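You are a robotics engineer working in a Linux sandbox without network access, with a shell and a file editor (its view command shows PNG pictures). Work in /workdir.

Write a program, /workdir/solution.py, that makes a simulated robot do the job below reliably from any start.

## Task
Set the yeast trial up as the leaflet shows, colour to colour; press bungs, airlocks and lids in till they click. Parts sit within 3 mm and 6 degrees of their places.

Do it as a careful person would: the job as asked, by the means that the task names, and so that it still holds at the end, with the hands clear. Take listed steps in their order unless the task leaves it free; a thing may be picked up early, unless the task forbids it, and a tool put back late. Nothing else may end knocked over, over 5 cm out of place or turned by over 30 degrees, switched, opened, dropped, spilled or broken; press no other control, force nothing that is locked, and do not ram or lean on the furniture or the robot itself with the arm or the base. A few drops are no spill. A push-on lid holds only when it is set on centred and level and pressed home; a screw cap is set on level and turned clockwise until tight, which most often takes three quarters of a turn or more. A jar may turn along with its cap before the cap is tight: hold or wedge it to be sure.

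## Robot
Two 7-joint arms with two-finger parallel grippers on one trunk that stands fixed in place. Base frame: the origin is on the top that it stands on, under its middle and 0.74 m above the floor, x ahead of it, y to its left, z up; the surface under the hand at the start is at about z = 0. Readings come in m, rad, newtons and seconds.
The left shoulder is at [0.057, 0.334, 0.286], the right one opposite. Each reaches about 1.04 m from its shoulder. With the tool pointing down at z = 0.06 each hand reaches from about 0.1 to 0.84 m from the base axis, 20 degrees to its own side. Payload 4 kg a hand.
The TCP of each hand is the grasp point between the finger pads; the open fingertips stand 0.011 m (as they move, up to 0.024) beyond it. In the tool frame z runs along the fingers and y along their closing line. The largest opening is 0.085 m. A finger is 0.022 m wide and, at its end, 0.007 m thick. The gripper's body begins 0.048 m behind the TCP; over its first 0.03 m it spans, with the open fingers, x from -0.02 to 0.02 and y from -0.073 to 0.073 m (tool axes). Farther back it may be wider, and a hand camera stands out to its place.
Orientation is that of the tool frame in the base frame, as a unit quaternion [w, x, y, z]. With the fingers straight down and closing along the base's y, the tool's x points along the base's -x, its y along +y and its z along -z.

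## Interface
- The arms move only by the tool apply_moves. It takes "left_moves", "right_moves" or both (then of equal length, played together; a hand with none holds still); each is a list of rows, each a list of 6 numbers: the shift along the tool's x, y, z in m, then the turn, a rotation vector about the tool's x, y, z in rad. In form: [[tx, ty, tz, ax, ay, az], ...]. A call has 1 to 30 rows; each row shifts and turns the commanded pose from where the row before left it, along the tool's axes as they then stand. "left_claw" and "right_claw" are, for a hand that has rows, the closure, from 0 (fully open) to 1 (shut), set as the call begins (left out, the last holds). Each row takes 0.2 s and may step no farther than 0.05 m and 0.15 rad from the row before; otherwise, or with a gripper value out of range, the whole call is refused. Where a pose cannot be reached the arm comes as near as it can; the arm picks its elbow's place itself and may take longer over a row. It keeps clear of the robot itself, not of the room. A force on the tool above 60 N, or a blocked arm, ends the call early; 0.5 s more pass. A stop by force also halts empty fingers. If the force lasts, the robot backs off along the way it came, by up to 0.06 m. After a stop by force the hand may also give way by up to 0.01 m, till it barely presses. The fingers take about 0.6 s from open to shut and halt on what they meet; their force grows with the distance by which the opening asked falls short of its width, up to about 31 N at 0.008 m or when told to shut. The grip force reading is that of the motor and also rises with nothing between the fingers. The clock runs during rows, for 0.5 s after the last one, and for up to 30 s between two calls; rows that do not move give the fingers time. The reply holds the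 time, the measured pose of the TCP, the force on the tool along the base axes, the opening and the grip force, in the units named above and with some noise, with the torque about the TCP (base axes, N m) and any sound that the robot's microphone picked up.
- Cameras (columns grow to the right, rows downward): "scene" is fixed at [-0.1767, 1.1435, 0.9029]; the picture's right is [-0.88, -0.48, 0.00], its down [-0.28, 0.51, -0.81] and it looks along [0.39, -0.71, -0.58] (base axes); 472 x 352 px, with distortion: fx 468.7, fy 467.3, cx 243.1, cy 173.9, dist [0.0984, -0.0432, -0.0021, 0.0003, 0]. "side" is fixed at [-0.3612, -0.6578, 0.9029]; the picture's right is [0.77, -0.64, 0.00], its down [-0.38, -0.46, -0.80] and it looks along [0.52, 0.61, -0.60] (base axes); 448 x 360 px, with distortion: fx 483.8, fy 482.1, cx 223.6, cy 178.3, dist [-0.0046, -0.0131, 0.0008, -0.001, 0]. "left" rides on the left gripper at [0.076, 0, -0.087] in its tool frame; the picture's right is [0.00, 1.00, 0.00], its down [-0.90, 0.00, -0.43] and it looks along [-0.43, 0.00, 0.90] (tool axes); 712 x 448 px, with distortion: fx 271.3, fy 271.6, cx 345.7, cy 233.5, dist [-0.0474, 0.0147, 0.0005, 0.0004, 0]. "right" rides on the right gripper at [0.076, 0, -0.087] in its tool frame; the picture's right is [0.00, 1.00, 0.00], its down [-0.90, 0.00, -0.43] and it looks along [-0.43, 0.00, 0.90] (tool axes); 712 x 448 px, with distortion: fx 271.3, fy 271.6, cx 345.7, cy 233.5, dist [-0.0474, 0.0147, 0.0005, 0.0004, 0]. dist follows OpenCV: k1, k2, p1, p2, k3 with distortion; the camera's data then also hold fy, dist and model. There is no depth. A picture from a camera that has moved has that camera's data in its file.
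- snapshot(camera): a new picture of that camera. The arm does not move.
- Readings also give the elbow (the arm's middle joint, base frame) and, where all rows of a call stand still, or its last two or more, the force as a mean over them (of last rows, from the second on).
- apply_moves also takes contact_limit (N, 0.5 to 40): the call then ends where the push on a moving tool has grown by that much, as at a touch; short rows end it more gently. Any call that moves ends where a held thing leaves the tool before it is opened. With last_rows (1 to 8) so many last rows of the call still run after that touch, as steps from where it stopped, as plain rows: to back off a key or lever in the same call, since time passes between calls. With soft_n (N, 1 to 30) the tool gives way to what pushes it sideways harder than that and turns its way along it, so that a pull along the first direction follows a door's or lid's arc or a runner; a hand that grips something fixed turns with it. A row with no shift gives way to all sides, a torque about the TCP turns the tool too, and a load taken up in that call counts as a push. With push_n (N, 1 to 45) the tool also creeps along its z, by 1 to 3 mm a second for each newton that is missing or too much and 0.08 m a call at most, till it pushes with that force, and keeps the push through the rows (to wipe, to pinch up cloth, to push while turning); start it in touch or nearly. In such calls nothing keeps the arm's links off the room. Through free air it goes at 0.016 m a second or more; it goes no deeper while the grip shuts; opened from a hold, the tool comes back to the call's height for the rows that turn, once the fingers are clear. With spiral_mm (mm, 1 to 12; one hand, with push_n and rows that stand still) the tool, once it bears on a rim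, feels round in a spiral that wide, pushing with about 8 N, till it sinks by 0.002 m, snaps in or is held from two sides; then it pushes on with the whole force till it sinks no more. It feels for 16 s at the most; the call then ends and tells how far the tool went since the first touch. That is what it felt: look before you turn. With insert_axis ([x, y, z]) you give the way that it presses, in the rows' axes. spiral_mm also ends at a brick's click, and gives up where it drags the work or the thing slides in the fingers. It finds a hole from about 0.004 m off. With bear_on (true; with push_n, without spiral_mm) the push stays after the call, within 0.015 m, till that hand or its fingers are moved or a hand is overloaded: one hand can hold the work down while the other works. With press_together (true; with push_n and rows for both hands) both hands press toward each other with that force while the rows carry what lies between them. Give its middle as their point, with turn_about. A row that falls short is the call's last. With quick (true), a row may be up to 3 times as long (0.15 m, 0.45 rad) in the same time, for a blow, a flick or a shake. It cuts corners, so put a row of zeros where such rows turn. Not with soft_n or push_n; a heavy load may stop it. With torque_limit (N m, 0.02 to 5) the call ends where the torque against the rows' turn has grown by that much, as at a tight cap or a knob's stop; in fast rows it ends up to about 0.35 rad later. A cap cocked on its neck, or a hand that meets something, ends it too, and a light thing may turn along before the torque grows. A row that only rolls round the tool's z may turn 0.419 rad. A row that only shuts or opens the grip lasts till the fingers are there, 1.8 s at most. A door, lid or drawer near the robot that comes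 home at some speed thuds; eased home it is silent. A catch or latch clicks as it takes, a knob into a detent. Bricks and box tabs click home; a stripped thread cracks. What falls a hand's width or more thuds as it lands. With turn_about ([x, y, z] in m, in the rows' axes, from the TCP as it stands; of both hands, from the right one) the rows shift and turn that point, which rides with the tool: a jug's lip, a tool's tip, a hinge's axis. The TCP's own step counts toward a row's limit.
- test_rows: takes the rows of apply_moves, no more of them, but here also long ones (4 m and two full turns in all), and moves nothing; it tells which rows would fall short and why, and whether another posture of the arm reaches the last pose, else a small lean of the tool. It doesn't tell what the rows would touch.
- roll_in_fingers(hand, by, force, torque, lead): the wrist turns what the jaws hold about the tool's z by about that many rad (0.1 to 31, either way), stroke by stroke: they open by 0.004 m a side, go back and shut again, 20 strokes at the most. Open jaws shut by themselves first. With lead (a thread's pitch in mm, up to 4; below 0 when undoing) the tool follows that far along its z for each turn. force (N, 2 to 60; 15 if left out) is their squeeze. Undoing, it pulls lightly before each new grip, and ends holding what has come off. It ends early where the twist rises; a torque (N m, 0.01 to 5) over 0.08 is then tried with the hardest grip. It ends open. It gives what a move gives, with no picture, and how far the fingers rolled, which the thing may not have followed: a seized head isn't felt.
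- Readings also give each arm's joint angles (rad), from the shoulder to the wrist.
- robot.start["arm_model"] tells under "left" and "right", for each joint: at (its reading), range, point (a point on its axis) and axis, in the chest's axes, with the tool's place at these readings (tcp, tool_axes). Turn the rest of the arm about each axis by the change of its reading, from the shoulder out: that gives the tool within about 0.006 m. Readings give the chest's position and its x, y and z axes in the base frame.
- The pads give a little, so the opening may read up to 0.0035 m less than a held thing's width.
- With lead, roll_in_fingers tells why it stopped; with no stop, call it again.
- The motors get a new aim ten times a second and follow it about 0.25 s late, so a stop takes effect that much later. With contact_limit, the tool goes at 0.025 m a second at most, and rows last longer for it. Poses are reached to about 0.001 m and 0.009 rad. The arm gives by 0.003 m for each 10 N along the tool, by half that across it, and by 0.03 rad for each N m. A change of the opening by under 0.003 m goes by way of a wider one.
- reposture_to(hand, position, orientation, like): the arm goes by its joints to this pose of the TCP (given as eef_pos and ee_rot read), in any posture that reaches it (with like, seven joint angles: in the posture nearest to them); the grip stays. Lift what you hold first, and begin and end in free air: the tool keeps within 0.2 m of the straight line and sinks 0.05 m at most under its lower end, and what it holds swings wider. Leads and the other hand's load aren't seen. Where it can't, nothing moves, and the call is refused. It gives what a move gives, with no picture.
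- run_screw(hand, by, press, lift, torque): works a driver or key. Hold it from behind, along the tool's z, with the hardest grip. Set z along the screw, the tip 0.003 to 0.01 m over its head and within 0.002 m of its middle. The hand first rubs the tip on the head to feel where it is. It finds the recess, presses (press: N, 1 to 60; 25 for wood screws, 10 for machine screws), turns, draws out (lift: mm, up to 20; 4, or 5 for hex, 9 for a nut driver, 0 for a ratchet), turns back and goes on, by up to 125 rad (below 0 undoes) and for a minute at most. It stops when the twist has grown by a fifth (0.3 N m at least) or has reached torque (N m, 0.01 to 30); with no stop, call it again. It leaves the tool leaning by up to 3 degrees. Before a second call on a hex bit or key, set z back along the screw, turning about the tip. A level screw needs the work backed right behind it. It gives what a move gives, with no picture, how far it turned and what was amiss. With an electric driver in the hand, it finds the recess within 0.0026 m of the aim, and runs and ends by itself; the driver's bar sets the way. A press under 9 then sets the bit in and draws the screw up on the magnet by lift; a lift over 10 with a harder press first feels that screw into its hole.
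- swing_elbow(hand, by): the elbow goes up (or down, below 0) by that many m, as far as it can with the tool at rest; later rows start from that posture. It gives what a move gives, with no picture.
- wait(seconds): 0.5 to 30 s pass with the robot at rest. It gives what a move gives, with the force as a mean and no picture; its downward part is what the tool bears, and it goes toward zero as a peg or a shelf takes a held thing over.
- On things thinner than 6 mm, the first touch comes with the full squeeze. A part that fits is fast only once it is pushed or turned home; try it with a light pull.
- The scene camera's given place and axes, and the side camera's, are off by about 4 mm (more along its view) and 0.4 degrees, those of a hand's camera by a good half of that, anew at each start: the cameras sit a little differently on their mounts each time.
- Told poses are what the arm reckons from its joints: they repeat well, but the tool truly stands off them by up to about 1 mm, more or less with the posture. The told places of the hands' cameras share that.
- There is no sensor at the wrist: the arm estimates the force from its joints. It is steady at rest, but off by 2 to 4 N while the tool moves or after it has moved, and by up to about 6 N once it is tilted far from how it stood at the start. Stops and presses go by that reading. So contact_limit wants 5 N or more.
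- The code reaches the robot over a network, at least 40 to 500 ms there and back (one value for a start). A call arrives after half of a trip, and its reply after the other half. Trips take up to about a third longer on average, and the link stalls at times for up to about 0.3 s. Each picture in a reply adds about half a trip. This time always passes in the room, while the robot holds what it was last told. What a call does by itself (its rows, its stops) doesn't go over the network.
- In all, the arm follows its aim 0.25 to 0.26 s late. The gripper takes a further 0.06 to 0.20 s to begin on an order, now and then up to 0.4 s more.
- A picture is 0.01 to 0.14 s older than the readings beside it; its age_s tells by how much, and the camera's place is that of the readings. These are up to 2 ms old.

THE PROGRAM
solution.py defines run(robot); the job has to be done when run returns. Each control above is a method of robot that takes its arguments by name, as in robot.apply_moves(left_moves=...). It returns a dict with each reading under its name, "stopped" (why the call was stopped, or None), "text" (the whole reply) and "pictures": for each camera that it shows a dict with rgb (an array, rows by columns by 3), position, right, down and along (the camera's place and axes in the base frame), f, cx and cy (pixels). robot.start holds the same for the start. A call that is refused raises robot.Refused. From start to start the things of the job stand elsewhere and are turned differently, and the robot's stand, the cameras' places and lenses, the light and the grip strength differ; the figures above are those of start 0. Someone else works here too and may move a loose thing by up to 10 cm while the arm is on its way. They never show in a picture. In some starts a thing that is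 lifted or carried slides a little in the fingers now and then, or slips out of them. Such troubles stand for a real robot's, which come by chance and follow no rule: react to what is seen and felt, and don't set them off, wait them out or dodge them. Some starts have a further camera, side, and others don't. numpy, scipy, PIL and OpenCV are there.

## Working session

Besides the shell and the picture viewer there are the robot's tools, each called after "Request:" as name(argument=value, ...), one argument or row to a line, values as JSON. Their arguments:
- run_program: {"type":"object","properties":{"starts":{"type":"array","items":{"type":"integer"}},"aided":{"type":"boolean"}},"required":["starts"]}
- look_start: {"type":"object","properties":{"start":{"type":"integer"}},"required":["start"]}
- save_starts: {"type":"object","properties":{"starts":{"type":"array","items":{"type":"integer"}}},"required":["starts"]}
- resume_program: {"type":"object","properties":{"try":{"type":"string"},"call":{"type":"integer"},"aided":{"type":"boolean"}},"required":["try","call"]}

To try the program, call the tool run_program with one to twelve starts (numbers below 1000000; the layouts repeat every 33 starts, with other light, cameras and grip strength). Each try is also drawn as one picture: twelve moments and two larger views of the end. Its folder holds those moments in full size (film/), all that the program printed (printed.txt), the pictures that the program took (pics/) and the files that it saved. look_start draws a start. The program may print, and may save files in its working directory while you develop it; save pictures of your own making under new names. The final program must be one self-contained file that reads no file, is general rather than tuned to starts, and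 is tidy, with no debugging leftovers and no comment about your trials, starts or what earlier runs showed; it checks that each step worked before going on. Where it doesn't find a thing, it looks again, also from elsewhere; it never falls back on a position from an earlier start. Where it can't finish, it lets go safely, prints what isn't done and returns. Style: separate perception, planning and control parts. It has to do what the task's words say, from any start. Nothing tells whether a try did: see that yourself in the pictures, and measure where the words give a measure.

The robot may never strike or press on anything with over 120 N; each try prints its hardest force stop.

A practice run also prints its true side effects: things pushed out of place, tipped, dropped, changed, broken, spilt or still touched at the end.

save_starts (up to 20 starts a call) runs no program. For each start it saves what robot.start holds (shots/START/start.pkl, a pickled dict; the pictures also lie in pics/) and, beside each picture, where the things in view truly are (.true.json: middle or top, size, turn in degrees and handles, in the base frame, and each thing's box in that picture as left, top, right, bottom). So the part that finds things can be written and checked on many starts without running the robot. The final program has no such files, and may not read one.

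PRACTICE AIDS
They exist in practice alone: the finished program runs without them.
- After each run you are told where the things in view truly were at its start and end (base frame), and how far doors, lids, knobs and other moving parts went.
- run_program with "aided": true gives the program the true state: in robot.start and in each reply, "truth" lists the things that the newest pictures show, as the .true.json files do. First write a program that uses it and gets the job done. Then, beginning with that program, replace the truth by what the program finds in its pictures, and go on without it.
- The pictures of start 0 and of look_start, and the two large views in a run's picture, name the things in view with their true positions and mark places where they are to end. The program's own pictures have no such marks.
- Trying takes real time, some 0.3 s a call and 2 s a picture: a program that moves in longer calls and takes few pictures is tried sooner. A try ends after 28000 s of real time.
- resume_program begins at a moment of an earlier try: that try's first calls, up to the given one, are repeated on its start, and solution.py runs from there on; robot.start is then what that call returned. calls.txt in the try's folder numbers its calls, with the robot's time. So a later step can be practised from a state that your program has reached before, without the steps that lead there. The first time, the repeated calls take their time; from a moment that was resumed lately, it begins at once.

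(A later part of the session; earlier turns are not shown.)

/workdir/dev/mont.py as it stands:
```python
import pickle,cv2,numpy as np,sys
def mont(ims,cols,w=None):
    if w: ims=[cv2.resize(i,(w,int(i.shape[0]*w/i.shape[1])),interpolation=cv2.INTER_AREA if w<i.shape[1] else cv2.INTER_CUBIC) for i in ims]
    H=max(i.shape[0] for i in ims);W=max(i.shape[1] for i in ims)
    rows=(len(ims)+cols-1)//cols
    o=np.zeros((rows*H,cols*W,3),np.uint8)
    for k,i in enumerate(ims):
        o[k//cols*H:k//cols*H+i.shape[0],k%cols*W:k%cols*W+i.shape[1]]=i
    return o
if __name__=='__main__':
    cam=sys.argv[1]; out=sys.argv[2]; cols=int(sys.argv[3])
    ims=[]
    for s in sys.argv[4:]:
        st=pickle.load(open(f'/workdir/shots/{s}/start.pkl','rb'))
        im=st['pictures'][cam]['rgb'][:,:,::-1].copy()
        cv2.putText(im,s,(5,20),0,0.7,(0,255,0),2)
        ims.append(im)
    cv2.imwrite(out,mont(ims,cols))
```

```bash
cd /workdir; cat src/e_job.py dev/hooks.py dev/wrap.py dev/common.py
```

```text
# =============================================================================
# The job
# =============================================================================


class Stuck(Exception):
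    """A step can't be done."""


class Job:
    # Eyes and the points that they look at, for the first look over the table.
    SURVEY = {"right": [(0.30, -0.62, 0.22), (0.46, -0.46, 0.46), (0.29, -0.32, 0.2), (0.46, -0.2, 0.46),
                        (0.26, -0.08, 0.22), (0.42, 0.02, 0.40)],
              "left": [(0.30, 0.66, 0.26), (0.47, 0.58, 0.49), (0.30, 0.42, 0.22), (0.46, 0.32, 0.46),
                       (0.26, 0.16, 0.22)]}
    SURVEY_HEIGHT = 0.41
    TRIES = 7

    def __init__(self, robot):
        self.body, self.scene = Body(robot), Scene()
        arms = {hand: Arm(robot.start, hand) for hand in HANDS}
        self.eyes = Eyes(self.body, arms, self.scene)
        self.planner = Planner(arms, self.scene)
        self.mover = Mover(self.body, self.planner)
        self.hands = Hands(self.mover, self.eyes)

    def work(self):
        self.survey()
        self.clear_the_way()
        for kind in STEPS:
            for colour in self.order_for(kind):
                self.fit(kind, colour)

    # ---- looking for things

    def shots_from(self, hand, sights):
        """Take a picture for each (eye, target) that the hand can get to."""
        shots = []
        for eye, target in sights:
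            eyes = np.array(eye) + [[0, 0, 0], [0, 0, 0.05], [0.05, 0, 0.03], [-0.05, 0, 0.03], [-0.1, 0, 0.08]]
            try:
                if self.mover.aim_camera(hand, eyes, np.array(target)):
                    shots.append(self.eyes.shot(hand))
            except Setback:
                continue
        return shots

    def survey(self):
        scene, views = self.scene, []
        for hand, stations in self.SURVEY.items():
            shots = self.shots_from(hand, [((x, y, self.SURVEY_HEIGHT), (aim, y, 0)) for x, y, aim in stations])
            if not shots:
                raise Stuck(f"the {hand} hand can't get a view of the table")
            self.eyes.calibrate(hand, shots)
            views += [self.eyes.view(hand, shot) for shot in shots]
        scene.bench = find_bench(views)
        for y in (0.0, 0.25, -0.25):
            if scene.bench is None:
                views += self.views_of(np.array([0.38, y, 0]), 0.4)
                scene.bench = find_bench(views)
        if scene.bench is None:
            raise Stuck("the bottle holder isn't to be seen")
        front = transform(scene.bench.pose, np.array([[-0.2, 0.06, 0.33], [-0.07, 0, 0]]))
        scene.ghosts = [Solid.box(scene.bench.pose, (-0.3, -0.6, 0), (0.3, 0.6, 0.16))]
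        views += [self.eyes.view("left", shot) for shot in self.shots_from("left", [front])]
        scene.ghosts = []
        self.eyes.discover(views)
        scene.order = read_holder(views, scene.bench, [solid for part in scene.parts for solid in part.solids()])
        if self.lacking():
            self.search_table(views)

    def lacking(self):
        return any(self.scene.missing(kind) for kind in STEPS)

    def views_of(self, point, height=0.36, turn=0.0):
        """Views of the surroundings of a point from three sides."""
        hand = "left" if point[1] > 0 else "right"
        target = point * [1, 1, 0]
        eyes = [target + 0.11 * heading(np.array(angle + turn)) + height * Z for angle in (1.2, np.pi, -1.2)]
        return [self.eyes.view(hand, shot) for shot in self.shots_from(hand, [(eye, target) for eye in eyes])]

    def search_near(self, point):
        """Look for the missing parts around a point, and then all over the table."""
        views = self.views_of(point)
        self.eyes.discover(views, point, 0.25)
        if self.lacking():
            self.search_table(views)

    def search_table(self, views):
        spots = transform(self.scene.bench.pose, np.array([(x, y, 0) for y in (0.45, 0.15, -0.15, -0.45) for x in (0.07, -0.17)]))
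        for k, spot in enumerate(spots):
            new = self.views_of(spot, 0.38, 0.5 * k)
            self.eyes.discover(new + sorted(views, key=lambda view: norm(view.eye - spot))[:3], spot, 0.28)
            if not self.lacking():
                break

    def loose_part(self, kind, colour):
        """The part for this stack; of the bells, the nearest."""
        for searched in (False, True):
            parts = [part for part in self.scene.loose(kind) if part.colour in (colour, None)]
            if parts:
                return min(parts, key=lambda part: norm(part.middle - self.scene.mouth(kind, colour)))
            if not searched:
                self.search_table([])
        raise Stuck(f"the {kind} for the {colour} bottle isn't to be found")

    # ---- the steps

    def order_for(self, kind):
        """The middle stack first, while there is most room; so, too, a bottle that lies."""
        lying = [part.colour for part in self.scene.loose(kind) if kind == "bottle" and part.axis[2] < 0.5]
        return sorted((self.scene.order[index] for index in (1, 0, 2)), key=lambda colour: colour not in lying)

    def clear_the_way(self):
        """Move into the open those parts that would be out of reach once the bottles stand."""
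        scene, holder = self.scene, self.scene.bench.holder
        for part in sorted(scene.loose(), key=lambda part: part.kind == "airlock"):
            if part.kind == "bottle" or part not in scene.parts or holder.distance(part.middle) > 0.09:
                continue
            earlier = [other for other in scene.parts if STEPS.index(other.kind) <= STEPS.index(part.kind)]
            scene.ghosts = scene.finished_stacks()
            later = self.planner.take_cost(part, part.pose, earlier)
            scene.ghosts = []
            if later > 2.5 and self.planner.take_cost(part, part.pose) < later - 1:
                self.move_aside(part)

    def move_aside(self, part):
        for _ in range(3):
            transfer = self.planner.put_down(part, self.planner.takes(part, part.pose), lambda pose: 0, 3)
            if transfer is None or self.attempt(part, transfer) or part not in self.scene.parts:
                return

    def fit(self, kind, colour):
        for _ in range(self.TRIES):
            part = self.loose_part(kind, colour)
            transfer = self.planner.next_transfer(part, self.scene.seat(kind, colour))
            if transfer is None:
                self.make_room(part)
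            else:
                self.attempt(part, transfer, colour)
            if part.placed:
                return
        raise Stuck(f"the {kind} for the {colour} bottle won't go in")

    def make_room(self, part):
        """Move aside the loose neighbour that keeps the fingers from this part."""
        neighbours = sorted((other for other in self.scene.loose() if other is not part and
                             norm(other.middle - part.middle) < 0.16), key=lambda other: norm(other.middle - part.middle))
        for count, other in enumerate(neighbours, 1):
            if np.isfinite(self.planner.take_cost(part, part.pose, neighbours[:count])):
                return self.move_aside(other)
        self.scene.parts.remove(part)
        self.search_near(part.middle)

    def attempt(self, part, transfer, colour=None):
        """Carry out a transfer.  After a setback, free the hand and look again.  Tells which."""
        try:
            self.hands.take(part, transfer)
            if transfer.final:
                self.hands.fit(part, transfer, colour)
            else:
                self.hands.set_down(part, transfer)
            return True
        except Setback as setback:
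            self.note(setback)
            lost = self.hands.recover(transfer.hand) + list(setback.lost)
            self.scene.parts = [other for other in self.scene.parts if other not in lost]
            if lost:
                self.search_near(lost[0].middle)
            return False

    def note(self, setback):
        print(f"Trying again: {setback}.")

    def finish(self):
        """Let go of what is held, get the hands clear, and tell what is left undone."""
        for hand in HANDS:
            try:
                self.hands.recover(hand)
                if hand not in self.mover.parked:
                    self.mover.park(hand)
            except Setback as setback:
                print(f"The {hand} hand stays where it is: {setback}.")
        undone = [f"{colour} {kind}" for kind in STEPS for colour in COLOURS if not self.scene.fitted(kind, colour)]
        print("Not done: " + ", ".join(undone) if undone else "The trial is set up.")


def run(robot):
    job = Job(robot)
    try:
        job.work()
    except (Stuck, Setback, robot.Refused) as reason:
        print(f"Giving up: {reason}.")
    job.finish()
_run=run; ST=dict(truth=None,n=0,shot=0,job=None)
LOG=open('log.txt','w') if os.getcwd()!='/workdir' else sys.stdout
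def log(*a):
    j=ST['job']; print(f"{j.body.readings['time_s']:6.1f} #{ST['n']}" if j else '',*a,file=LOG,flush=True)
def mm(v): return (np.array(v)*1000).round(1).tolist()
class Spy:
    def __init__(s,r): s.r=r; s.start=r.start; s.Refused=r.Refused
    def __getattr__(s,name):
        def f(**k):
            ST['n']+=1; rep=getattr(s.r,name)(**k)
            if rep.get('truth'): ST['truth']=rep['truth']
            if rep.get('stopped'): log('  STOPPED',name,rep['stopped'])
            for l in rep['text'].splitlines():
                if l.startswith('heard'): log('  ',l)
            return rep
        return f
def true_of(kind,colour,near):
    c=[t for t in ST['truth'] or [] if kind_of(t['name'])==kind and (kind=='bell' or colour_of(t['name'])==colour)]
    return min(c,key=lambda t:norm(np.array(t['centre'])-near)) if c else None
def err(p):
    t=true_of(p.kind,p.colour,p.middle)
    return f"err{mm(p.middle-t['centre'])} tilt{np.degrees(np.arccos(np.clip(p.axis[2],-1,1))):.0f}/{t['tilt']}" if t else f"at{mm(p.middle)} tilt{np.degrees(np.arccos(np.clip(p.axis[2],-1,1))):.0f}"
def nm(p): return f'{(p.colour or "-")[0]}-{p.kind}'
def hook(cls,name,after=None,before=None):
    f=getattr(cls,name)
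    def g(self,*a,**k):
        if before: before(self,*a,**k)
        r=f(self,*a,**k)
        if after: after(self,r,*a,**k)
        return r
    setattr(cls,name,g)
def _shot(s,r,hand):
    p=dict(r[0]); p['rgb']=cv2.imencode('.jpg',p['rgb'],[cv2.IMWRITE_JPEG_QUALITY,97,cv2.IMWRITE_JPEG_SAMPLING_FACTOR,0x111111])[1]; j=ST['job']
    rec=dict(n=ST['n'],hand=hand,pic=p,tool=r[1],occ=[(o.pose,o.half,o.round) for o in r[2]],truth=ST['truth'],mount=s.mounts.get(hand),wood=s.wood.get(hand),width=s.body.opening(hand),
        bench=s.scene.bench and s.scene.bench.pose,parts=[(q.kind,q.colour,q.pose,q.placed) for q in s.scene.parts],load=[(q.kind,q.colour,h) for q,h in j.mover.loads.values()])
    with open('shots.pkl','ab') as f: pickle.dump(rec,f)
hook(Eyes,'shot',_shot)
hook(Eyes,'calibrate',lambda s,r,h,sh:log('mount',h,len(sh),mm(s.mounts[h][:3,3]-CAMERA_MOUNT[:3,3]),s.wood[h].round(2)))
def _disc(s,r,views,*a):
    log('discover',len(views),[f'{nm(p)} {err(p)} m{p.score:.2f} s{p.support:.2f}' for p in s.scene.parts if p not in ST['old']],'MISSING',[(k,s.scene.missing(k)) for k in STEPS if s.scene.missing(k)])
hook(Eyes,'discover',_disc,lambda s,*a:ST.update(old=list(s.scene.parts)))
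hook(Eyes,'refit',lambda s,r,p,v:log('  refit',nm(p),r,err(p)))
hook(Eyes,'vanished',lambda s,r,*a:r and log('  VANISHED',[nm(p)+err(p) for p in r]))
def _inh(s,r,p,v,e):
    log('  hand',nm(p),f's{s.support:.2f}',*(() if r is None else ('d',mm((r-e)[:3,3]),f'{np.degrees(np.cross(e[:3,2],r[:3,2])[1]):.1f}deg',err(Part(p.kind,p.colour,v.tool@r)))))
hook(Eyes,'in_hand',_inh)
hook(Eyes,'refit_stack',lambda s,r,p,v,*a:log('  stack',nm(p),len(v),f's{r:.2f}','top',mm(p.top),err(p)))
hook(Eyes,'refit_holder',lambda s,r,*a:log('  holder',f's{s.support:.2f}',mm(r[:3,3])))
def _att(s,p,t,c=None):
    H=invert(p.pose)@t.take; log(f"== {nm(p)} {t.hand} {'FIT '+str(c) if t.final else 'DOWN'} c{t.cost:.1f} phi{np.degrees(np.arctan2(-H[2,0],-H[2,2])):.0f} h{H[2,3]*1000:.0f} lean{np.degrees(np.arccos(-t.take[2,2])):.0f} w{t.width*1000:.0f}",mm(p.middle),f'cpu{time.process_time():.0f}')
hook(Job,'attempt',None,_att)
Job.note=lambda s,e:(log('SETBACK',e,[nm(p) for p in e.lost]),ST.setdefault('sb',[]).append(f"{e}@{ST['n']}"))
hook(Body,'grip',lambda s,r,h,o:o==0 and log('  grip',mm(r)))
hook(Body,'reposture',lambda s,r,h,*a:log('  reposture',h,r))
hook(Hands,'_insert',lambda s,r,h,p,home:(log('  insert',nm(p),r,'off',mm(s.body.pose(h)[:3,3]-home[:3,3]),'F',s.body.force(h).round(0).tolist()),r or ST.setdefault('sb',[]).append('blocked '+p.kind)))
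hook(Mover,'steady',lambda s,r,h,g:log('  steady',mm(s.body.pose(h)[:3,3]-g[:3,3])))
Hands.after_press=lambda s,p,h:log('  pressed h',mm(h),'lag',mm([s.body.pose(k)[2,3]-s.body.aim[k][2,3] for k in s.mover.loads]),[s.body.force(k).round(0).tolist() for k in s.mover.loads])
hook(Job,'__init__',lambda s,r,rb:ST.update(job=s))
hook(Job,'survey',lambda s,r:log('bench',mm(s.scene.bench.pose[:3,3]),s.scene.order))
def run(robot):
    t0=time.time()
    try: _run(Spy(robot))
    except Exception: traceback.print_exc(file=LOG); print(traceback.format_exc()[-600:])
    print(f'wall{time.time()-t0:.0f} cpu{time.process_time():.0f}',ST.get('sb',''))
# development wrapper: runs the sources with logging
import sys,os
os.environ['OPENBLAS_NUM_THREADS']='1'
sys.path.insert(0,'/workdir/dev')
from common import text,time,pickle,kind_of,colour_of,true_axes
import linecache,traceback
_t=text(); linecache.cache['<src>']=(len(_t),None,_t.splitlines(True),'<src>'); exec(compile(_t,'<src>','exec'))
cv2.setNumThreads(1)
exec(open('/workdir/dev/hooks.py').read())
import sys,pickle,glob,json,time,os
sys.path.insert(0,'/workdir/dev')
import numpy as np,cv2
from mont import mont
np.set_printoptions(precision=4,suppress=True,linewidth=160)
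def source(*pre):
    import linecache
    t=text(*pre); linecache.cache['<src>']=(len(t),None,t.splitlines(True),'<src>'); return compile(t,'<src>','exec')
def text(*pre):
    return ''.join(open(f).read() for f in sorted(glob.glob('/workdir/src/*.py'),key=lambda f:f.replace('_','0',1) if f.split('/')[-1][1]=='_' else f) if not pre or os.path.basename(f).startswith(pre))
def kind_of(n):
    if 'holder' in n or 'leaflet' in n: return None
    for k,w in(('bottle','bottle'),('bung','bung'),('airlock','footed'),('bell','bell'),('lid','lid')):
        if w in n: return k
def colour_of(n): return next((c for c in('red','yellow','blue') if n.startswith(c)),None)
def true_axes(t):
    a=np.radians(t['yaw']+90); b=np.radians(t['tilt']); u=np.array([np.cos(a),np.sin(a),0])
    return [s*u*np.sin(b)+np.array([0,0,np.cos(b)]) for s in(1,-1)]
def holder_xy(s):
    from list2 import load
    T=load(s%33); h=[t for t in T if 'holder' in t['name']]
    if h: return np.array(h[0]['centre'][:2])
    c=[t for t in T if 'leaflet' in t['name']][0]['centre']
    return np.array([round((c[0]-.235)/.05)*.05,round((c[1]-.03)/.05)*.05+.03])
```

```bash
cd /workdir; cat src/b1_pictures.py src/b3_eyes.py
```

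```text
# =============================================================================
# Perception
# =============================================================================

PALE, ANY = 3, -1    # after the three colours: the channel for clear plastic, and for none
OPPONENTS = np.array([[0.33, 0.33, 0.33], [1.2, 0, -1.2], [0.9, -1.8, 0.9]], np.float32).T


def ramp(value, low, high):
    return np.clip((value - low) / (high - low), 0, 1)


def chroma(rgb):
    """Log ratios red over green and green over blue, which shade hardly changes."""
    logs = np.log(rgb.astype(np.float32) + 6)
    return logs[..., :2] - logs[..., 1:]


def gripper_solids(tool, opening):
    """What the gripper hides from its own camera."""
    side, tip = opening / 2, fingertip_reach(opening)
    solids = [Solid.box(tool, (-0.03, -0.075, -0.1), (0.022, 0.075, -0.037))]
    for mirror in (tool, tool @ frame(np.zeros(3), Z, -X)):
        solids += [Solid.box(mirror, (-0.012, side + 0.001, tip - 0.04), (0.012, side + 0.014, tip)),
                   Solid.box(mirror, (-0.02, side + 0.002, -0.06), (0.02, side + 0.038, tip - 0.036))]
    return solids


class View:
    """A hand camera's picture, rid of distortion, and what each of its pixels looks like."""

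    def __init__(self, picture, camera, occluders=()):
        self.focal = np.array([picture["f"], picture.get("fy", picture["f"])])
        self.centre = np.array([picture["cx"], picture["cy"]])
        matrix = np.vstack([np.column_stack([np.diag(self.focal), self.centre]), Z])
        self.size = np.array(picture["rgb"].shape[1::-1])
        maps = cv2.initUndistortRectifyMap(matrix, np.array(picture.get("dist", np.zeros(5))), None,
                                           matrix, self.size.tolist(), cv2.CV_32FC1)
        rgb = cv2.remap(picture["rgb"], *maps, cv2.INTER_CUBIC, borderMode=cv2.BORDER_REPLICATE)
        self.rgb = cv2.GaussianBlur(rgb, (0, 0), 0.6)
        self.camera = camera
        self.occluders = list(occluders)
        self.looks = None

    @property
    def eye(self):
        return self.camera[:3, 3]

    def project(self, points):
        """Pixel positions, and whether they lie in the picture."""
        local = (points - self.eye) @ self.camera[:3, :3]
        pixels = local[..., :2] / np.maximum(local[..., 2:], 1e-3) * self.focal + self.centre
        return pixels, (local[..., 2] > 0.02) & np.all((pixels > 1) & (pixels < self.size - 2), axis=-1)

    def sees(self, points, solids=()):
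        seen = self.project(points)[1]
        for solid in (*self.occluders, *solids):
            seen &= ~solid.hides(self.eye, points)
        return seen

    def paint(self, mask, points, value):
        """Fill the convex outline of the points."""
        points = points[(points - self.eye) @ self.camera[:3, 2] > 0.015]
        if len(points) > 2:
            pixels = np.round(self.project(points)[0]).astype(np.int32)
            cv2.fillConvexPoly(mask, cv2.convexHull(pixels), value)

    def area(self, shown, hidden):
        """Mask of the pixels that show one of the first solids and none of the others."""
        mask = np.zeros(self.rgb.shape[:2], np.uint8)
        for solid in shown:
            self.paint(mask, solid.hull(), 1)
        for solid in (*self.occluders, *hidden):
            self.paint(mask, solid.hull(), 0)
        return cv2.erode(mask, np.ones((3, 3), np.uint8))

    def classify(self, wood):
        """Rate each pixel as red, yellow, blue and pale, given the chroma of bare wood."""
        red_green, green_blue = np.moveaxis(chroma(self.rgb) - wood, -1, 0)
        warmth = red_green + green_blue
        red = ramp(red_green - 0.5 * green_blue, 0.22, 0.5)
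        yellow = ramp(green_blue - 0.5 * red_green, 0.14, 0.36)
        blue = ramp(-warmth, 0.66, 0.95) * (1 - red)
        pale = ramp(-warmth, 0.1, 0.28) * (1 - np.maximum(red, blue))
        self.looks = (255 * np.dstack([red, yellow, blue, pale])).astype(np.uint8)

    def edges_near(self, points, outward, channels, reach):
        """Edges that cross the lines through the points: offsets in pixels, their weights,
        and the size of a pixel.  An edge counts more if its channel fades outward."""
        pixel = (points - self.eye) @ self.camera[:3, 2] / self.focal[0]
        steps = np.arange(-reach - 2, reach + 3)
        spots = self.project(points[:, None] + (pixel[:, None] * outward)[:, None] * steps[:, None])[0]
        spots = spots.astype(np.float32)
        rgb = cv2.remap(self.rgb, spots, None, cv2.INTER_LINEAR, borderMode=cv2.BORDER_REPLICATE)
        rgb = rgb.astype(np.float32)
        contrast = norm((rgb[:, 2:] - rgb[:, :-2]) @ OPPONENTS) / (rgb.mean(axis=(1, 2))[:, None] + 20)
        before, here, after = contrast[:, :-2], contrast[:, 1:-1], contrast[:, 2:]
        peak = (here > before) & (here >= after)
        offsets = steps[2:-2] + peak * 0.5 * (after - before) / np.maximum(2 * here - before - after, 1e-6)
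        fades = np.full(here.shape, 0.3)
        if self.looks is not None:
            looks = cv2.remap(self.looks, spots, None, cv2.INTER_LINEAR, borderMode=cv2.BORDER_REPLICATE)
            looks = looks[np.arange(len(points)), :, channels] / 255
            fades = np.where(channels[:, None] == ANY, fades, ramp(looks[:, :-4] - looks[:, 4:], -0.05, 0.6))
        return offsets, peak * ramp(here, 0.04, 0.22) * (0.1 + 0.9 * fades), pixel


def align(pose, outline, views, about, spread, reaches=(8, 3), expected=None):
    """Move a pose till its outline lies on the edges in the views.

    outline(pose, view) gives the visible points, their outward directions and channels.
    spread is how far the expected pose is trusted: a 6 x 6 covariance of its shift and its
    turn about a point of the body.  Gives the pose and the share of its outline that is found.
    """
    expected = pose if expected is None else expected
    prior = np.linalg.inv(spread)
    support = 0.0
    for reach in reaches:
        pivot = transform(pose, about[None])[0]
        found = []
        for view in views:
            points, outward, channels = outline(pose, view)
            if len(points) > 3:
                offsets, weights, pixel = view.edges_near(points, outward, channels, reach)
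                rates = np.hstack([outward, np.cross(points - pivot, outward)]) / pixel[:, None]
                found.append((offsets, weights, rates))
        if not found:
            return pose, 0.0
        offsets, weights, rates = (np.concatenate(column) for column in zip(*found))
        back = np.append(transform(expected, about[None])[0] - pivot,
                         rotation_vector(expected[:3, :3] @ pose[:3, :3].T))
        change = np.zeros(6)
        for blur in np.geomspace(0.6 * reach, 0.2 * reach, 8):
            near = weights * np.exp(-0.5 * ((offsets - (rates @ change)[:, None]) / blur) ** 2)
            total = near.sum(axis=1)
            trust = total / (total + 0.25)
            targets = dot(near, offsets) / (total + 1e-9)
            weighted = rates.T * trust / (0.5 + blur) ** 2
            change = np.linalg.solve(weighted @ rates + prior, weighted @ targets + prior @ back)
        pose = shifted(turned(pose, change[3:], pivot), change[:3])
        support = trust.mean() / 0.8
    return pose, support


def covariance(shift, turn, axes=np.eye(3)):
    """Spread of a pose from the standard deviations along, and about, these axes."""
    out = np.zeros((6, 6))
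    out[:3, :3] = axes * np.square(shift) @ axes.T
    out[3:, 3:] = axes * np.square(turn) @ axes.T
    return out


def pad_outline(tool, view):
    """The sharp edges of the two pads of the open gripper, as an outline of the tool."""
    front, rear, tip, root = 0.011, -0.0108, 0.011, -0.0263
    face, seam, back = 0.0426, 0.0442, 0.0493
    segments = np.array([[(front, face, tip), (rear, face, tip)],
                         [(rear, face, tip), (rear, face, root)],
                         [(front, seam, tip), (front, seam, root)],
                         [(front, back, tip), (front, back, root)],
                         [(front, seam, root), (front, back, root)],
                         [(rear, face, root), (rear, face + 0.003, root)]])
    a, b = transform(tool, np.vstack([segments, segments * [1, -1, 1]])).transpose(1, 0, 2)
    points = a + np.linspace(0.2, 0.85, 10)[:, None, None] * (b - a)
    outward = unit(np.cross(b - a, points - view.eye))
    return points.reshape(-1, 3), outward.reshape(-1, 3), np.full(points.size // 3, ANY)


def find_mount(pictures):
    """Where a hand's camera really sits on the tool, from pictures of its open fingers."""
    views = [View(picture, CAMERA_MOUNT) for picture in pictures]
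    eye = CAMERA_MOUNT[:3, 3]
    spread = covariance([0.003] * 3, [0.002] * 3)
    guesses = np.array(list(itertools.product((-0.003, 0, 0.003), repeat=3)))
    fits = [align(frame(guess), pad_outline, views[:3], eye, spread, (6, 3), np.eye(4)) for guess in guesses]
    tool = max(fits, key=lambda fit: fit[1])[0]
    tool, support = align(tool, pad_outline, views, eye, spread, (3, 2), np.eye(4))
    return invert(tool) @ CAMERA_MOUNT, support


def read_holder(views, bench, solids):
    """The colours of the labels on the holder's front, from the left."""
    patch = np.array([(-0.0465, y, z) for y in np.linspace(-0.03, 0.03, 13) for z in np.linspace(0.02, 0.042, 6)])
    seen = np.zeros((3, 3))
    for index, view in itertools.product(range(3), views):
        points = transform(bench.pose, patch + (1 - index) * Bench.HOLE_PITCH * Y)
        facing = -unit(view.eye - points[0]) @ bench.pose[:3, 0]
        column, row = np.round(view.project(points[view.sees(points, solids)])[0]).astype(int).T
        seen[index] += max(facing - 0.15, 0) * view.looks[row, column, :PALE].sum(axis=0) / (255 * len(patch))
    # Labels that are hidden leave the order that the leaflet shows, which is that of COLOURS.
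    order = max(itertools.permutations(range(3)), key=lambda order: (seen + 0.02 * np.eye(3))[range(3), order].sum())
    return tuple(COLOURS[k] for k in order)


class Eyes:
    """Takes pictures with the hand cameras and keeps the scene up to date with them."""

    SEARCH_ORDER = ("bottle", "airlock", "lid", "bung", "bell")

    def __init__(self, body, arms, scene):
        self.body, self.arms, self.scene = body, arms, scene
        self.mounts, self.wood = {}, {}

    def shot(self, hand):
        """A picture, the tool pose that goes with it, and what of the robot is in its way."""
        picture, other = self.body.picture(hand), other_hand(hand)
        tool = frame(picture["position"], picture["along"], picture["right"]) @ invert(CAMERA_MOUNT)
        tool[:3, 3] = self.body.pose(hand)[:3, 3]
        occluders = (gripper_solids(tool, self.body.opening(hand)) + CAMERA_POST
                     + [arm.column() for arm in self.arms.values()]
                     + self.arms[other].solids(self.body.joints(other))
                     + self.arms[hand].solids(self.body.joints(hand))[:1])
        return picture, tool, occluders

    def calibrate(self, hand, shots):
        """Find the camera's true place and its colour cast from shots with open fingers."""
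        mount, support = find_mount([picture for picture, _, _ in shots])
        self.mounts[hand] = mount if support > 0.3 else CAMERA_MOUNT
        self.wood[hand] = wood_chroma([View(picture, tool @ mount, occluders) for picture, tool, occluders in shots])

    def view(self, hand, shot=None):
        picture, tool, occluders = shot or self.shot(hand)
        view = View(picture, tool @ self.mounts[hand], occluders)
        view.tool = tool
        view.classify(self.wood[hand])
        return view

    def discover(self, views, around=None, radius=1.0):
        """Search the views for the parts that are missing, and add those that are found."""
        search = Search(views, self.scene.bench, self.scene.parts, around, radius)
        for kind in self.SEARCH_ORDER:
            if self.scene.missing(kind):
                self.scene.parts += search.find(kind, self.scene.missing(kind))

    def vanished(self, view, but=()):
        """The loose parts that this view should show and doesn't."""
        gone = []
        for part in self.scene.loose():
            if part in but or norm(part.middle - view.eye) > 0.4:
                continue
            others = [other for other in self.scene.parts if other is not part]
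            fitter = Fitter([view], self.scene.bench, [other for other in others if norm(other.middle - view.eye) < 0.5])
            if fitter.evidence.visible(part.kind, part.pose) > 0.6 and not fitter.confirms(part):
                gone.append(part)
        return gone

    def refit(self, part, view):
        """Fit a loose part anew with a closer view.  Tells whether it is still about there."""
        others = [other for other in self.scene.parts if other is not part and norm(other.middle - part.middle) < 0.25]
        pose, support = Fitter([view], self.scene.bench, others).settle(part.kind, part.colour, part.pose, (14, 6, 3))
        if support < 0.3:
            return False
        shift = norm(Part(part.kind, part.colour, pose).middle - part.middle)
        part.views = [view] + (part.views[:13] if shift < 0.005 else [])
        fitter = Fitter(part.views, self.scene.bench, others)
        part.pose, support = fitter.settle(part.kind, part.colour, pose, (4, 3))
        return support > 0.3 and fitter.match(part.kind, part.colour, part.pose) > 0.3

    def in_hand(self, part, view, expected):
        """The pose on the tool of the part between the fingers, or None if it isn't seen.
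        The pads centre it and leave it free to slide along them and to swing."""
        outline, tool = part_outline(part.kind, part.colour), view.tool
        expected = tool @ expected
        pivot = np.clip((tool[:3, 3] - expected[:3, 3]) @ expected[:3, 2], 0, part.shape.length) * Z
        spread = covariance([0.004, 0.0004, 0.003], [0.01, 0.12, 0.01], tool[:3, :3])
        pose, support = align(expected, outline, [view], pivot, spread, (8, 4, 2))
        if support < 0.55:
            slid = [shifted(turned(expected, swing * tool[:3, 1], tool[:3, 3]), along * expected[:3, 2] + across * tool[:3, 0])
                    for swing in (-0.25, 0, 0.25) for along in (-0.008, 0, 0.008) for across in (-0.005, 0, 0.005)]
            fits = [align(start, outline, [view], pivot, spread, (10, 4, 2)) for start in slid]
            pose, support = max(fits + [(pose, support + 0.03)], key=lambda fit: fit[1])
        self.support = support
        return invert(tool) @ pose if support > 0.25 else None

    def refit_stack(self, part, views, hiding=()):
        """Measure the topmost part of a stack.  Gives the share of its outline that is found."""
        hiding = [*hiding, self.scene.bench.holder, *(solid for other in self.scene.parts
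                                                      if other.placed and other is not part and other.kind != "bell"
                                                      for solid in other.solids())]
        top = part.shape.length * Z
        expected = frame(part.top * [1, 1, 0] + (Bench.HOLE_FLOOR + part.shape.seat) * Z)
        spread = covariance([0.003, 0.003, 0.001], [0.015, 0.015, 0.015])
        outline = part_outline(part.kind, part.colour, hiding)
        pose, support = align(part.pose, outline, views, top, spread, (8, 4, 2), expected)
        if support > 0.25:
            part.pose = pose
        return support

    def refit_holder(self, views, hiding):
        """The holder's pose as these views have it, which is how their hand has to go."""
        bench = self.scene.bench
        hiding = [*hiding, *(solid for part in self.scene.parts if part.placed for solid in part.solids())]
        pose, support = align(bench.pose, holes_outline(hiding), views, Bench.HOLDER_TOP * Z,
                              covariance([0.002, 0.002, 0.001], [1e-5, 1e-5, 0.005]), (6, 3, 2))
        self.support = support
        return pose if support > 0.25 else bench.pose
```

```bash
cd /workdir; cat src/b2_finding.py
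```

```text
def part_outline(kind, colour, solids=()):
    """The outline function of a part: its silhouette, creases and changes of surface."""
    shape = SHAPES[kind]
    heights, radii, normals = shape.heights, shape.radii, shape.normals
    tint = COLOURS.index(colour) if colour else PALE
    channels = np.array([{"tint": tint, "label": tint, "hole": ANY}.get(surface, PALE)
                         for surface in shape.surfaces])
    counts = np.maximum(12, (2 * np.pi * radii / 0.0025).astype(int))
    ring = np.repeat(np.arange(1, len(radii) - 1), counts[1:-1])
    ring_angles = np.concatenate([np.arange(count) * 2 * np.pi / count for count in counts[1:-1]])
    bend = normals[ring - 1, 0] * normals[ring, 1] - normals[ring - 1, 1] * normals[ring, 0]
    counts = np.ceil(np.diff(heights) / 0.0025).astype(int)
    face = np.repeat(np.arange(len(counts)), counts)
    share = np.concatenate([(np.arange(count) + 0.5) / max(count, 1) for count in counts])

    def outline(pose, view):
        local = frame(pose[:3, 3], pose[:3, 2], view.eye - pose[:3, 3] + 1e-6)
        eye = transform(invert(local), view.eye[None])[0]

        # Rings, where a face toward the camera meets one away from it, or an unlike one.
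        radial = heading(ring_angles)
        on_rings = radii[ring, None] * radial + heights[ring, None] * Z
        below, above = (normals[k, :1] * radial + normals[k, 1:] * Z for k in (ring - 1, ring))
        sight = unit(eye - on_rings)
        lower, upper = dot(below, sight), dot(above, sight)
        rim = (lower * upper < 0) & (bend > 0.05)
        both = np.minimum(lower, upper) > 0.1
        seam = both & (channels[ring - 1] != channels[ring])
        crease = both & ~seam & (bend > 0.6)
        upper_counts = np.where(rim, upper > 0, channels[ring] == tint)
        side = np.where(rim[:, None], below + above,
                        np.cross(np.cross(Z, radial), above) * np.where(upper_counts, 1, -1)[:, None])
        across = unit(np.cross(np.cross(Z, radial), sight))
        across *= np.sign(dot(across, side))[:, None]
        kinds = np.where(crease, ANY, np.where(upper_counts, channels[ring], channels[ring - 1]))
        keep = rim | seam | crease
        found = [(on_rings[keep], across[keep], kinds[keep])]

        # Lines along the faces, where the line of sight grazes them.
        height = heights[face] + share * np.diff(heights)[face]
        radius = radii[face] + share * np.diff(radii)[face]
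        cosine = (radius - normals[face, 1] / normals[face, 0] * (eye[2] - height)) / max(eye[0], 1e-6)
        keep = np.abs(cosine) < 0.98
        for sign in (-1, 1):
            radial = heading(sign * np.arccos(cosine[keep]))
            found.append((radius[keep, None] * radial + height[keep, None] * Z,
                          normals[face[keep], :1] * radial + normals[face[keep], 1:] * Z,
                          channels[face[keep]]))
        points, outward, kinds = (np.concatenate(column) for column in zip(*found))

        rays = points + np.arange(0.003, shape.length, 0.005)[:, None, None] * unit(eye - points)
        inside = norm(rays[..., :2]) < np.interp(rays[..., 2], heights, radii) - 0.0007
        points = transform(local, points)
        keep = ~inside.any(axis=0) & view.sees(points, solids)
        return points[keep], outward[keep] @ local[:3, :3].T, kinds[keep]
    return outline


def holes_outline(solids=()):
    """The outline function of the holder: the rims of its three holes."""
    radial = np.tile(heading(np.arange(48) * np.pi / 24), (3, 1))
    rims = (Bench.HOLE_RADIUS * radial + Bench.HOLDER_TOP * Z
            + np.repeat([-1, 0, 1], 48)[:, None] * Bench.HOLE_PITCH * Y)

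    def outline(pose, view):
        points, outward = transform(pose, rims), radial @ pose[:3, :3].T
        sight = unit(points - view.eye)
        outward = unit(np.cross(np.cross(Z, outward), sight))
        keep = view.sees(points, solids)
        return points[keep], outward[keep], np.full(keep.sum(), ANY)
    return outline


class Evidence:
    """What a set of views shows at points in space, leaving out what is explained already."""

    def __init__(self, views, shown, hidden):
        self.views = list(views)
        self.masks = [view.area(shown, hidden) for view in self.views]

    def explain(self, solids):
        for view, mask in zip(self.views, self.masks):
            for solid in solids:
                view.paint(mask, solid.hull(), 0)

    def samples(self, points):
        """For each view that has any of the points: it, their looks (0 to 1) and weights."""
        for view, mask in zip(self.views, self.masks):
            pixels, inside = view.project(points)
            if inside.any():
                column, row = np.moveaxis(np.round(pixels * inside[..., None]).astype(int), -1, 0)
                offset = points - view.eye
                yield (view, view.looks[row, column] / np.float32(255),
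                       inside * mask[row, column] * 0.3 ** 2 / dot(offset, offset))

    def mean_looks(self, points):
        total, weight = np.zeros(points.shape[:-1] + (4,)), np.full(points.shape[:-1], 0.02)
        for _, looks, weights in self.samples(points):
            total += looks * weights[..., None]
            weight += weights
        return total / weight[..., None]

    def visible(self, kind, pose):
        """The largest share of a part that any of the views would show."""
        points = transform(pose, surface_samples(kind)[0])
        return max((np.mean(weights > 0) for _, _, weights in self.samples(points)), default=0.0)

    def match(self, kind, poses):
        """How well a part fits at these poses (0 to 1), for each of the three colours."""
        points, normals, areas, surfaces = surface_samples(kind)
        points, normals = transform(poses, points), normals @ np.swapaxes(poses[:, :3, :3], 1, 2)
        coloured = np.isin(surfaces, ("tint", "label"))
        # Pale plastic takes on the colour of the wood unless it faces up.
        areas = areas * np.where(coloured, 1, 0.4 + 1.2 * np.maximum(normals[..., 2], 0))
        total, weight = np.zeros(points.shape[:2] + (4,)), np.zeros(points.shape[:2])
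        for view, looks, weights in self.samples(points):
            weights = weights * areas * np.maximum(dot(normals, unit(view.eye - points)), 0)
            total += looks * weights[..., None]
            weight += weights
        own, pale = total[..., :PALE], total[..., PALE:]
        fit = np.select([surfaces[:, None] == surface for surface in ("tint", "label", "juice")],
                        [own, 2 * own, np.maximum(pale, weight[..., None] * [0, 0.6, 0])], pale + 0.45 * own)
        factors = [fit[:, group].sum(axis=1) / (weight[:, group].sum(axis=1)[:, None] + 0.03 * areas[:, group].sum(axis=1)[:, None])
                   for group in (coloured, ~coloured) if group.any()]
        return np.prod(np.minimum(factors, 1.1), axis=0) ** (1 / len(factors))


@functools.cache
def surface_samples(kind):
    """Points spread over a part, with their normals, shares of its area and surfaces."""
    shape = SHAPES[kind]
    spacing = np.sqrt(shape.radius * (shape.length + shape.radius) / 11)
    rows = []
    for k, surface in enumerate(shape.surfaces):
        rise, spread = np.diff(shape.heights)[k], np.diff(shape.radii)[k]
        area = np.hypot(rise, spread) * np.pi * (2 * shape.radii[k] + spread)
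        count = int(np.ceil(area / spacing ** 2 * (1.7 if surface in ("tint", "label") else 1)))
        for i in range(count * (surface != "hole")):
            share, radial = (i + 0.5) / count, heading(np.array(len(rows) * 2.399963))
            radius = shape.radii[k] + share * spread
            rows.append((radius * radial + (shape.heights[k] + share * rise) * Z,
                         shape.normals[k, 0] * radial + shape.normals[k, 1] * Z,
                         area / count * radius / (shape.radii[k] + spread / 2), surface))
    points, normals, areas, surfaces = (np.array(column) for column in zip(*rows))
    return points, normals, areas / areas.sum(), surfaces


def grid(low, high, step):
    x, y = np.meshgrid(np.arange(low[0], high[0], step), np.arange(low[1], high[1], step), indexing="ij")
    return np.stack([x, y, np.zeros_like(x)], axis=-1)


def wood_chroma(views):
    """The chroma of the table top, which takes up most of what lies ahead of the robot."""
    points = grid((0.14, -0.45), (0.46, 0.45), 0.008).reshape(-1, 3)
    samples = []
    for view in views:
        column, row = np.round(view.project(points[view.sees(points)])[0]).astype(int).T
        samples.append(chroma(view.rgb[row, column]))
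    return np.median(np.concatenate(samples), axis=0)


def find_bench(views):
    """Look for three pale hole floors in a row with wood around them."""
    step = 0.004
    points = grid((0.1, -0.6), (0.7, 0.6), step)
    evidence = Evidence(views, [Solid.box(np.eye(4), (0, -0.8, -0.01), (0.8, 0.8, 0))], [])
    pale = evidence.mean_looks(points + Bench.HOLE_FLOOR * Z)[..., PALE].astype(np.float32)
    distance = norm(grid((-0.05, -0.05), (0.052, 0.052), step)[:25, :25] + [0.002, 0.002, 0])
    disc, ring = distance < 0.024, (distance > 0.036) & (distance < 0.05)
    holes = cv2.filter2D(pale, -1, (disc / disc.sum() - 1.5 * ring / ring.sum()).astype(np.float32))
    candidates = []
    for yaw in np.radians(np.arange(-30, 31, 3)):
        dx, dy = heading(yaw + np.pi / 2)[:2] * Bench.HOLE_PITCH / step
        row = [cv2.warpAffine(holes, np.array([[1, 0, k * dy], [0, 1, k * dx]]), holes.shape[::-1])
               for k in (-1, 0, 1)]
        score = np.mean(row, axis=0) + np.min(row, axis=0)
        best = np.unravel_index(score.argmax(), score.shape)
        candidates.append((score[best], frame(points[best], Z, heading(yaw))))
    score, pose = max(candidates, key=lambda candidate: candidate[0])
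    near = [view for view in views if norm(view.eye - pose[:3, 3]) < 0.52]
    pose, support = align(pose, holes_outline(), near, 0.05 * Z,
                          covariance([0.01, 0.01, 1e-5], [1e-5, 1e-5, 0.05]), (6, 3, 2))
    return Bench(pose) if score > 0.2 and support > 0.25 else None


def resting_poses(kind, bench, points, yaws=None):
    """Poses of a part with its middle over these points: upright, or lying along the yaws."""
    shape = SHAPES[kind]
    if yaws is None:
        return frame(points * [1, 1, 0] + bench.height(points)[:, None] * Z)
    axes = heading(yaws)
    bearing = points + axes * shape.length * {"airlock": 0.08, "bottle": -0.1}.get(kind, 0)
    radius, slope = (0.012, 0.1) if kind == "bung" else (shape.radius, 0)
    middles = points * [1, 1, 0] + (bench.height(bearing) + radius)[:, None] * Z
    axes = unit(axes + slope * Z)
    return frame(middles - axes * shape.length / 2, axes, Z)


def flipped(kind, pose):
    """The part in the same place, end for end."""
    return frame(transform(pose, SHAPES[kind].length * Z[None])[0], -pose[:3, 2])


DEBUG=0
class Fitter:
    """Fits loose parts to what a set of views shows."""

    def __init__(self, views, bench, known):
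        self.views, self.bench = list(views), bench
        self.solids = [solid for part in known for solid in part.solids()]
        self.evidence = Evidence(views, [bench.table], [bench.holder, *bench.stand, *self.solids])

    def add(self, part):
        self.solids += part.solids()
        self.evidence.explain(part.solids())

    def match(self, kind, colour, pose):
        """How well the part fits there; a place that suits another colour better counts as none."""
        scores = self.evidence.match(kind, pose[None])[0]
        own = scores[COLOURS.index(colour)] if colour else scores.min()
        return own if colour is None or own >= scores.max() else -1.0

    def confirms(self, part):
        """Whether the part shows in the views, within a few millimetres of where it is known."""
        if self.match(part.kind, part.colour, part.pose) > 0.55:
            return True
        pose, support = self.settle(part.kind, part.colour, part.pose)
        return support > 0.33 and norm(Part(part.kind, part.colour, pose).middle - part.middle) < 0.008

    def _rest(self, kind, pose):
        """The pose at rest on level ground that is nearest to this one."""
        middle, axis = transform(pose, SHAPES[kind].length / 2 * Z[None]), pose[:3, 2]
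        if abs(axis[2]) < 0.7:
            return resting_poses(kind, self.bench, middle, np.arctan2(axis[1:2], axis[:1]))[0]
        upright = resting_poses(kind, self.bench, middle)[0]
        return upright if axis[2] > 0 else flipped(kind, upright)

    def _leaning(self, kind, pose):
        """Poses of a lid that has slipped off the board's edge, if it is near that edge."""
        middle = transform(pose, SHAPES[kind].length / 2 * Z[None])[0] * [1, 1, 0]
        board = self.bench.board
        if kind != "lid" or abs(pose[2, 2]) < 0.5 or abs(board.distance(middle)) > 0.02:
            return []
        out = unit([board.distance(middle + 0.001 * way) - board.distance(middle) for way in (X, Y, 0 * Z)])
        axes = [np.sign(pose[2, 2]) * (np.cos(tilt) * Z + np.sin(tilt) * out) for tilt in (0.35, 0.6)]
        return [frame(middle + 0.015 * Z - axis * SHAPES[kind].length / 2, axis) for axis in axes]

    def settle(self, kind, colour, pose, reaches=(6, 3)):
        """Gives the best pose near this one, and how much of its outline is found."""
        middle = SHAPES[kind].length / 2 * Z
        point = transform(pose, middle[None])
        fixed = [self.bench.holder, *self.bench.stand, *self.bench.sockets, self.bench.board, *self.solids]
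        fixed = [solid for solid in fixed if solid.distance(point[0]) < 0.15]
        views = sorted(self.views, key=lambda view: norm(view.eye - point[0]) + 0.3 * ~view.sees(point, fixed)[0])
        outline = part_outline(kind, colour, fixed)

        def fit(start, rise, lean, reaches):
            spread = covariance([0.01, 0.01, rise], [lean, lean, 0.3])
            return align(start, outline, views[:4], middle, spread, reaches)
        fits = [fit(start, 0.003, 0.1, reaches) for start in (pose, *self._leaning(kind, pose))]
        loose, loose_support = max(fits, key=lambda result: result[1])
        level, support = fit(self._rest(kind, loose), 0.0001, 0.002, (3, 2))
        loose, loose_support = fit(loose, 0.002, 0.1, (3, 2))
        return (level, support) if support > 0.85 * loose_support else (loose, loose_support)


class Search(Fitter):
    """Finds loose parts on the table."""

    LEAST_MATCH, LEAST_SUPPORT = 0.45, 0.33

    def __init__(self, views, bench, known, around=None, radius=1.0):
        super().__init__(views, bench, known)
        low, high = np.array(bench.TABLE)
        self.points = transform(bench.pose, grid(low, high, 0.007).reshape(-1, 3))
        if around is not None:
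            self.points = self.points[norm((self.points - around)[:, :2]) < radius]
        self.random = np.random.default_rng(0)

    def _guesses(self, kind):
        """Rows of x, y and yaw, which is NaN for upright, wherever there is more than wood."""
        shape, rows = SHAPES[kind], []
        channels = {"lid": slice(PALE), "bung": slice(PALE), "bell": slice(PALE, None)}.get(kind, slice(None))
        for lying in (False, True):
            height = shape.radius if lying else shape.length * 0.85
            points = self.points + (self.bench.height(self.points) + height)[:, None] * Z
            filled = self.evidence.mean_looks(points)[:, channels].sum(axis=1)
            spots = points[filled > 0.45, :2][::3 if kind == "bottle" else 1]
            yaws = np.arange(12) * np.pi / 6 if lying else [np.nan]
            rows += [np.column_stack([spots, np.full(len(spots), yaw)]) for yaw in yaws]
        return np.vstack(rows)

    def _poses(self, kind, rows):
        points = np.column_stack([rows[:, :2], np.zeros(len(rows))])
        return np.where(np.isnan(rows[:, 2:, None]), resting_poses(kind, self.bench, points),
                        resting_poses(kind, self.bench, points, np.nan_to_num(rows[:, 2])))

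    def _match(self, kind, rows):
        scores = np.empty((len(rows), 3))
        for k in range(0, len(rows), 400):
            poses = self._poses(kind, rows[k:k + 400])
            middles = transform(poses, SHAPES[kind].length / 2 * Z[None])
            taken = clearance(middles, 0, [self.bench.holder, *self.solids]) < 0.004
            scores[k:k + 400] = np.where(taken[:, None], -1, self.evidence.match(kind, poses))
        return scores

    def _climb(self, kind, row, channel):
        for scale in (1.5, 1, 0.5):
            rows = row + self.random.normal(size=(30, 3)) * [0.004, 0.004, 0.2] * scale
            rows[0] = row
            row = rows[self._match(kind, rows)[:, channel].argmax()]
        return self._poses(kind, row[None])[0]

    def find(self, kind, colours):
        """The parts of this kind that are to be seen, one at the most for each colour given."""
        rows, colours, found = self._guesses(kind), list(colours), []
        scores, upright = self._match(kind, rows), np.isnan(rows[:, 2])
        for _ in range(len(colours) + 4):
            channels = [COLOURS.index(colour) if colour else 0 for colour in colours]
            if not colours or not len(rows) or scores[:, channels].max() < 0.7 * self.LEAST_MATCH:
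                break
            best, choice = np.unravel_index(scores[:, channels].argmax(), (len(rows), len(channels)))
            colour, channel = colours[choice], channels[choice]
            near = norm(rows[:, :2] - rows[best, :2]) < 0.02
            starts = [self._climb(kind, rows[group][scores[group, channel].argmax()], channel)
                      for group in (near & upright, near & ~upright) if group.any()]
            if kind == "bung":
                starts += [flipped(kind, start) for start in starts]
            fits = [self.settle(kind, colour, start) for start in starts]
            fits = [(pose, support, self.match(kind, colour, pose)) for pose, support in fits]
            pose, support, score = max(fits, key=lambda fit: fit[1] + 0.4 * fit[2])
            if DEBUG: print(kind,colour,pose[:3,3].round(3),pose[:3,2].round(1),[(round(f[1],2),round(f[2],2)) for f in fits],scores[best].round(2))
            if score < self.LEAST_MATCH or support < self.LEAST_SUPPORT:
                scores[near, channel] = -1
                continue
            found.append(Part(kind, colours.pop(choice), pose, views=self.views))
            found[-1].score, found[-1].support = score, support
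            self.add(found[-1])
            near = norm(rows[:, :2] - rows[best, :2]) < SHAPES[kind].length + 0.05
            scores[near] = np.minimum(scores[near], self._match(kind, rows[near]))
        return found
```

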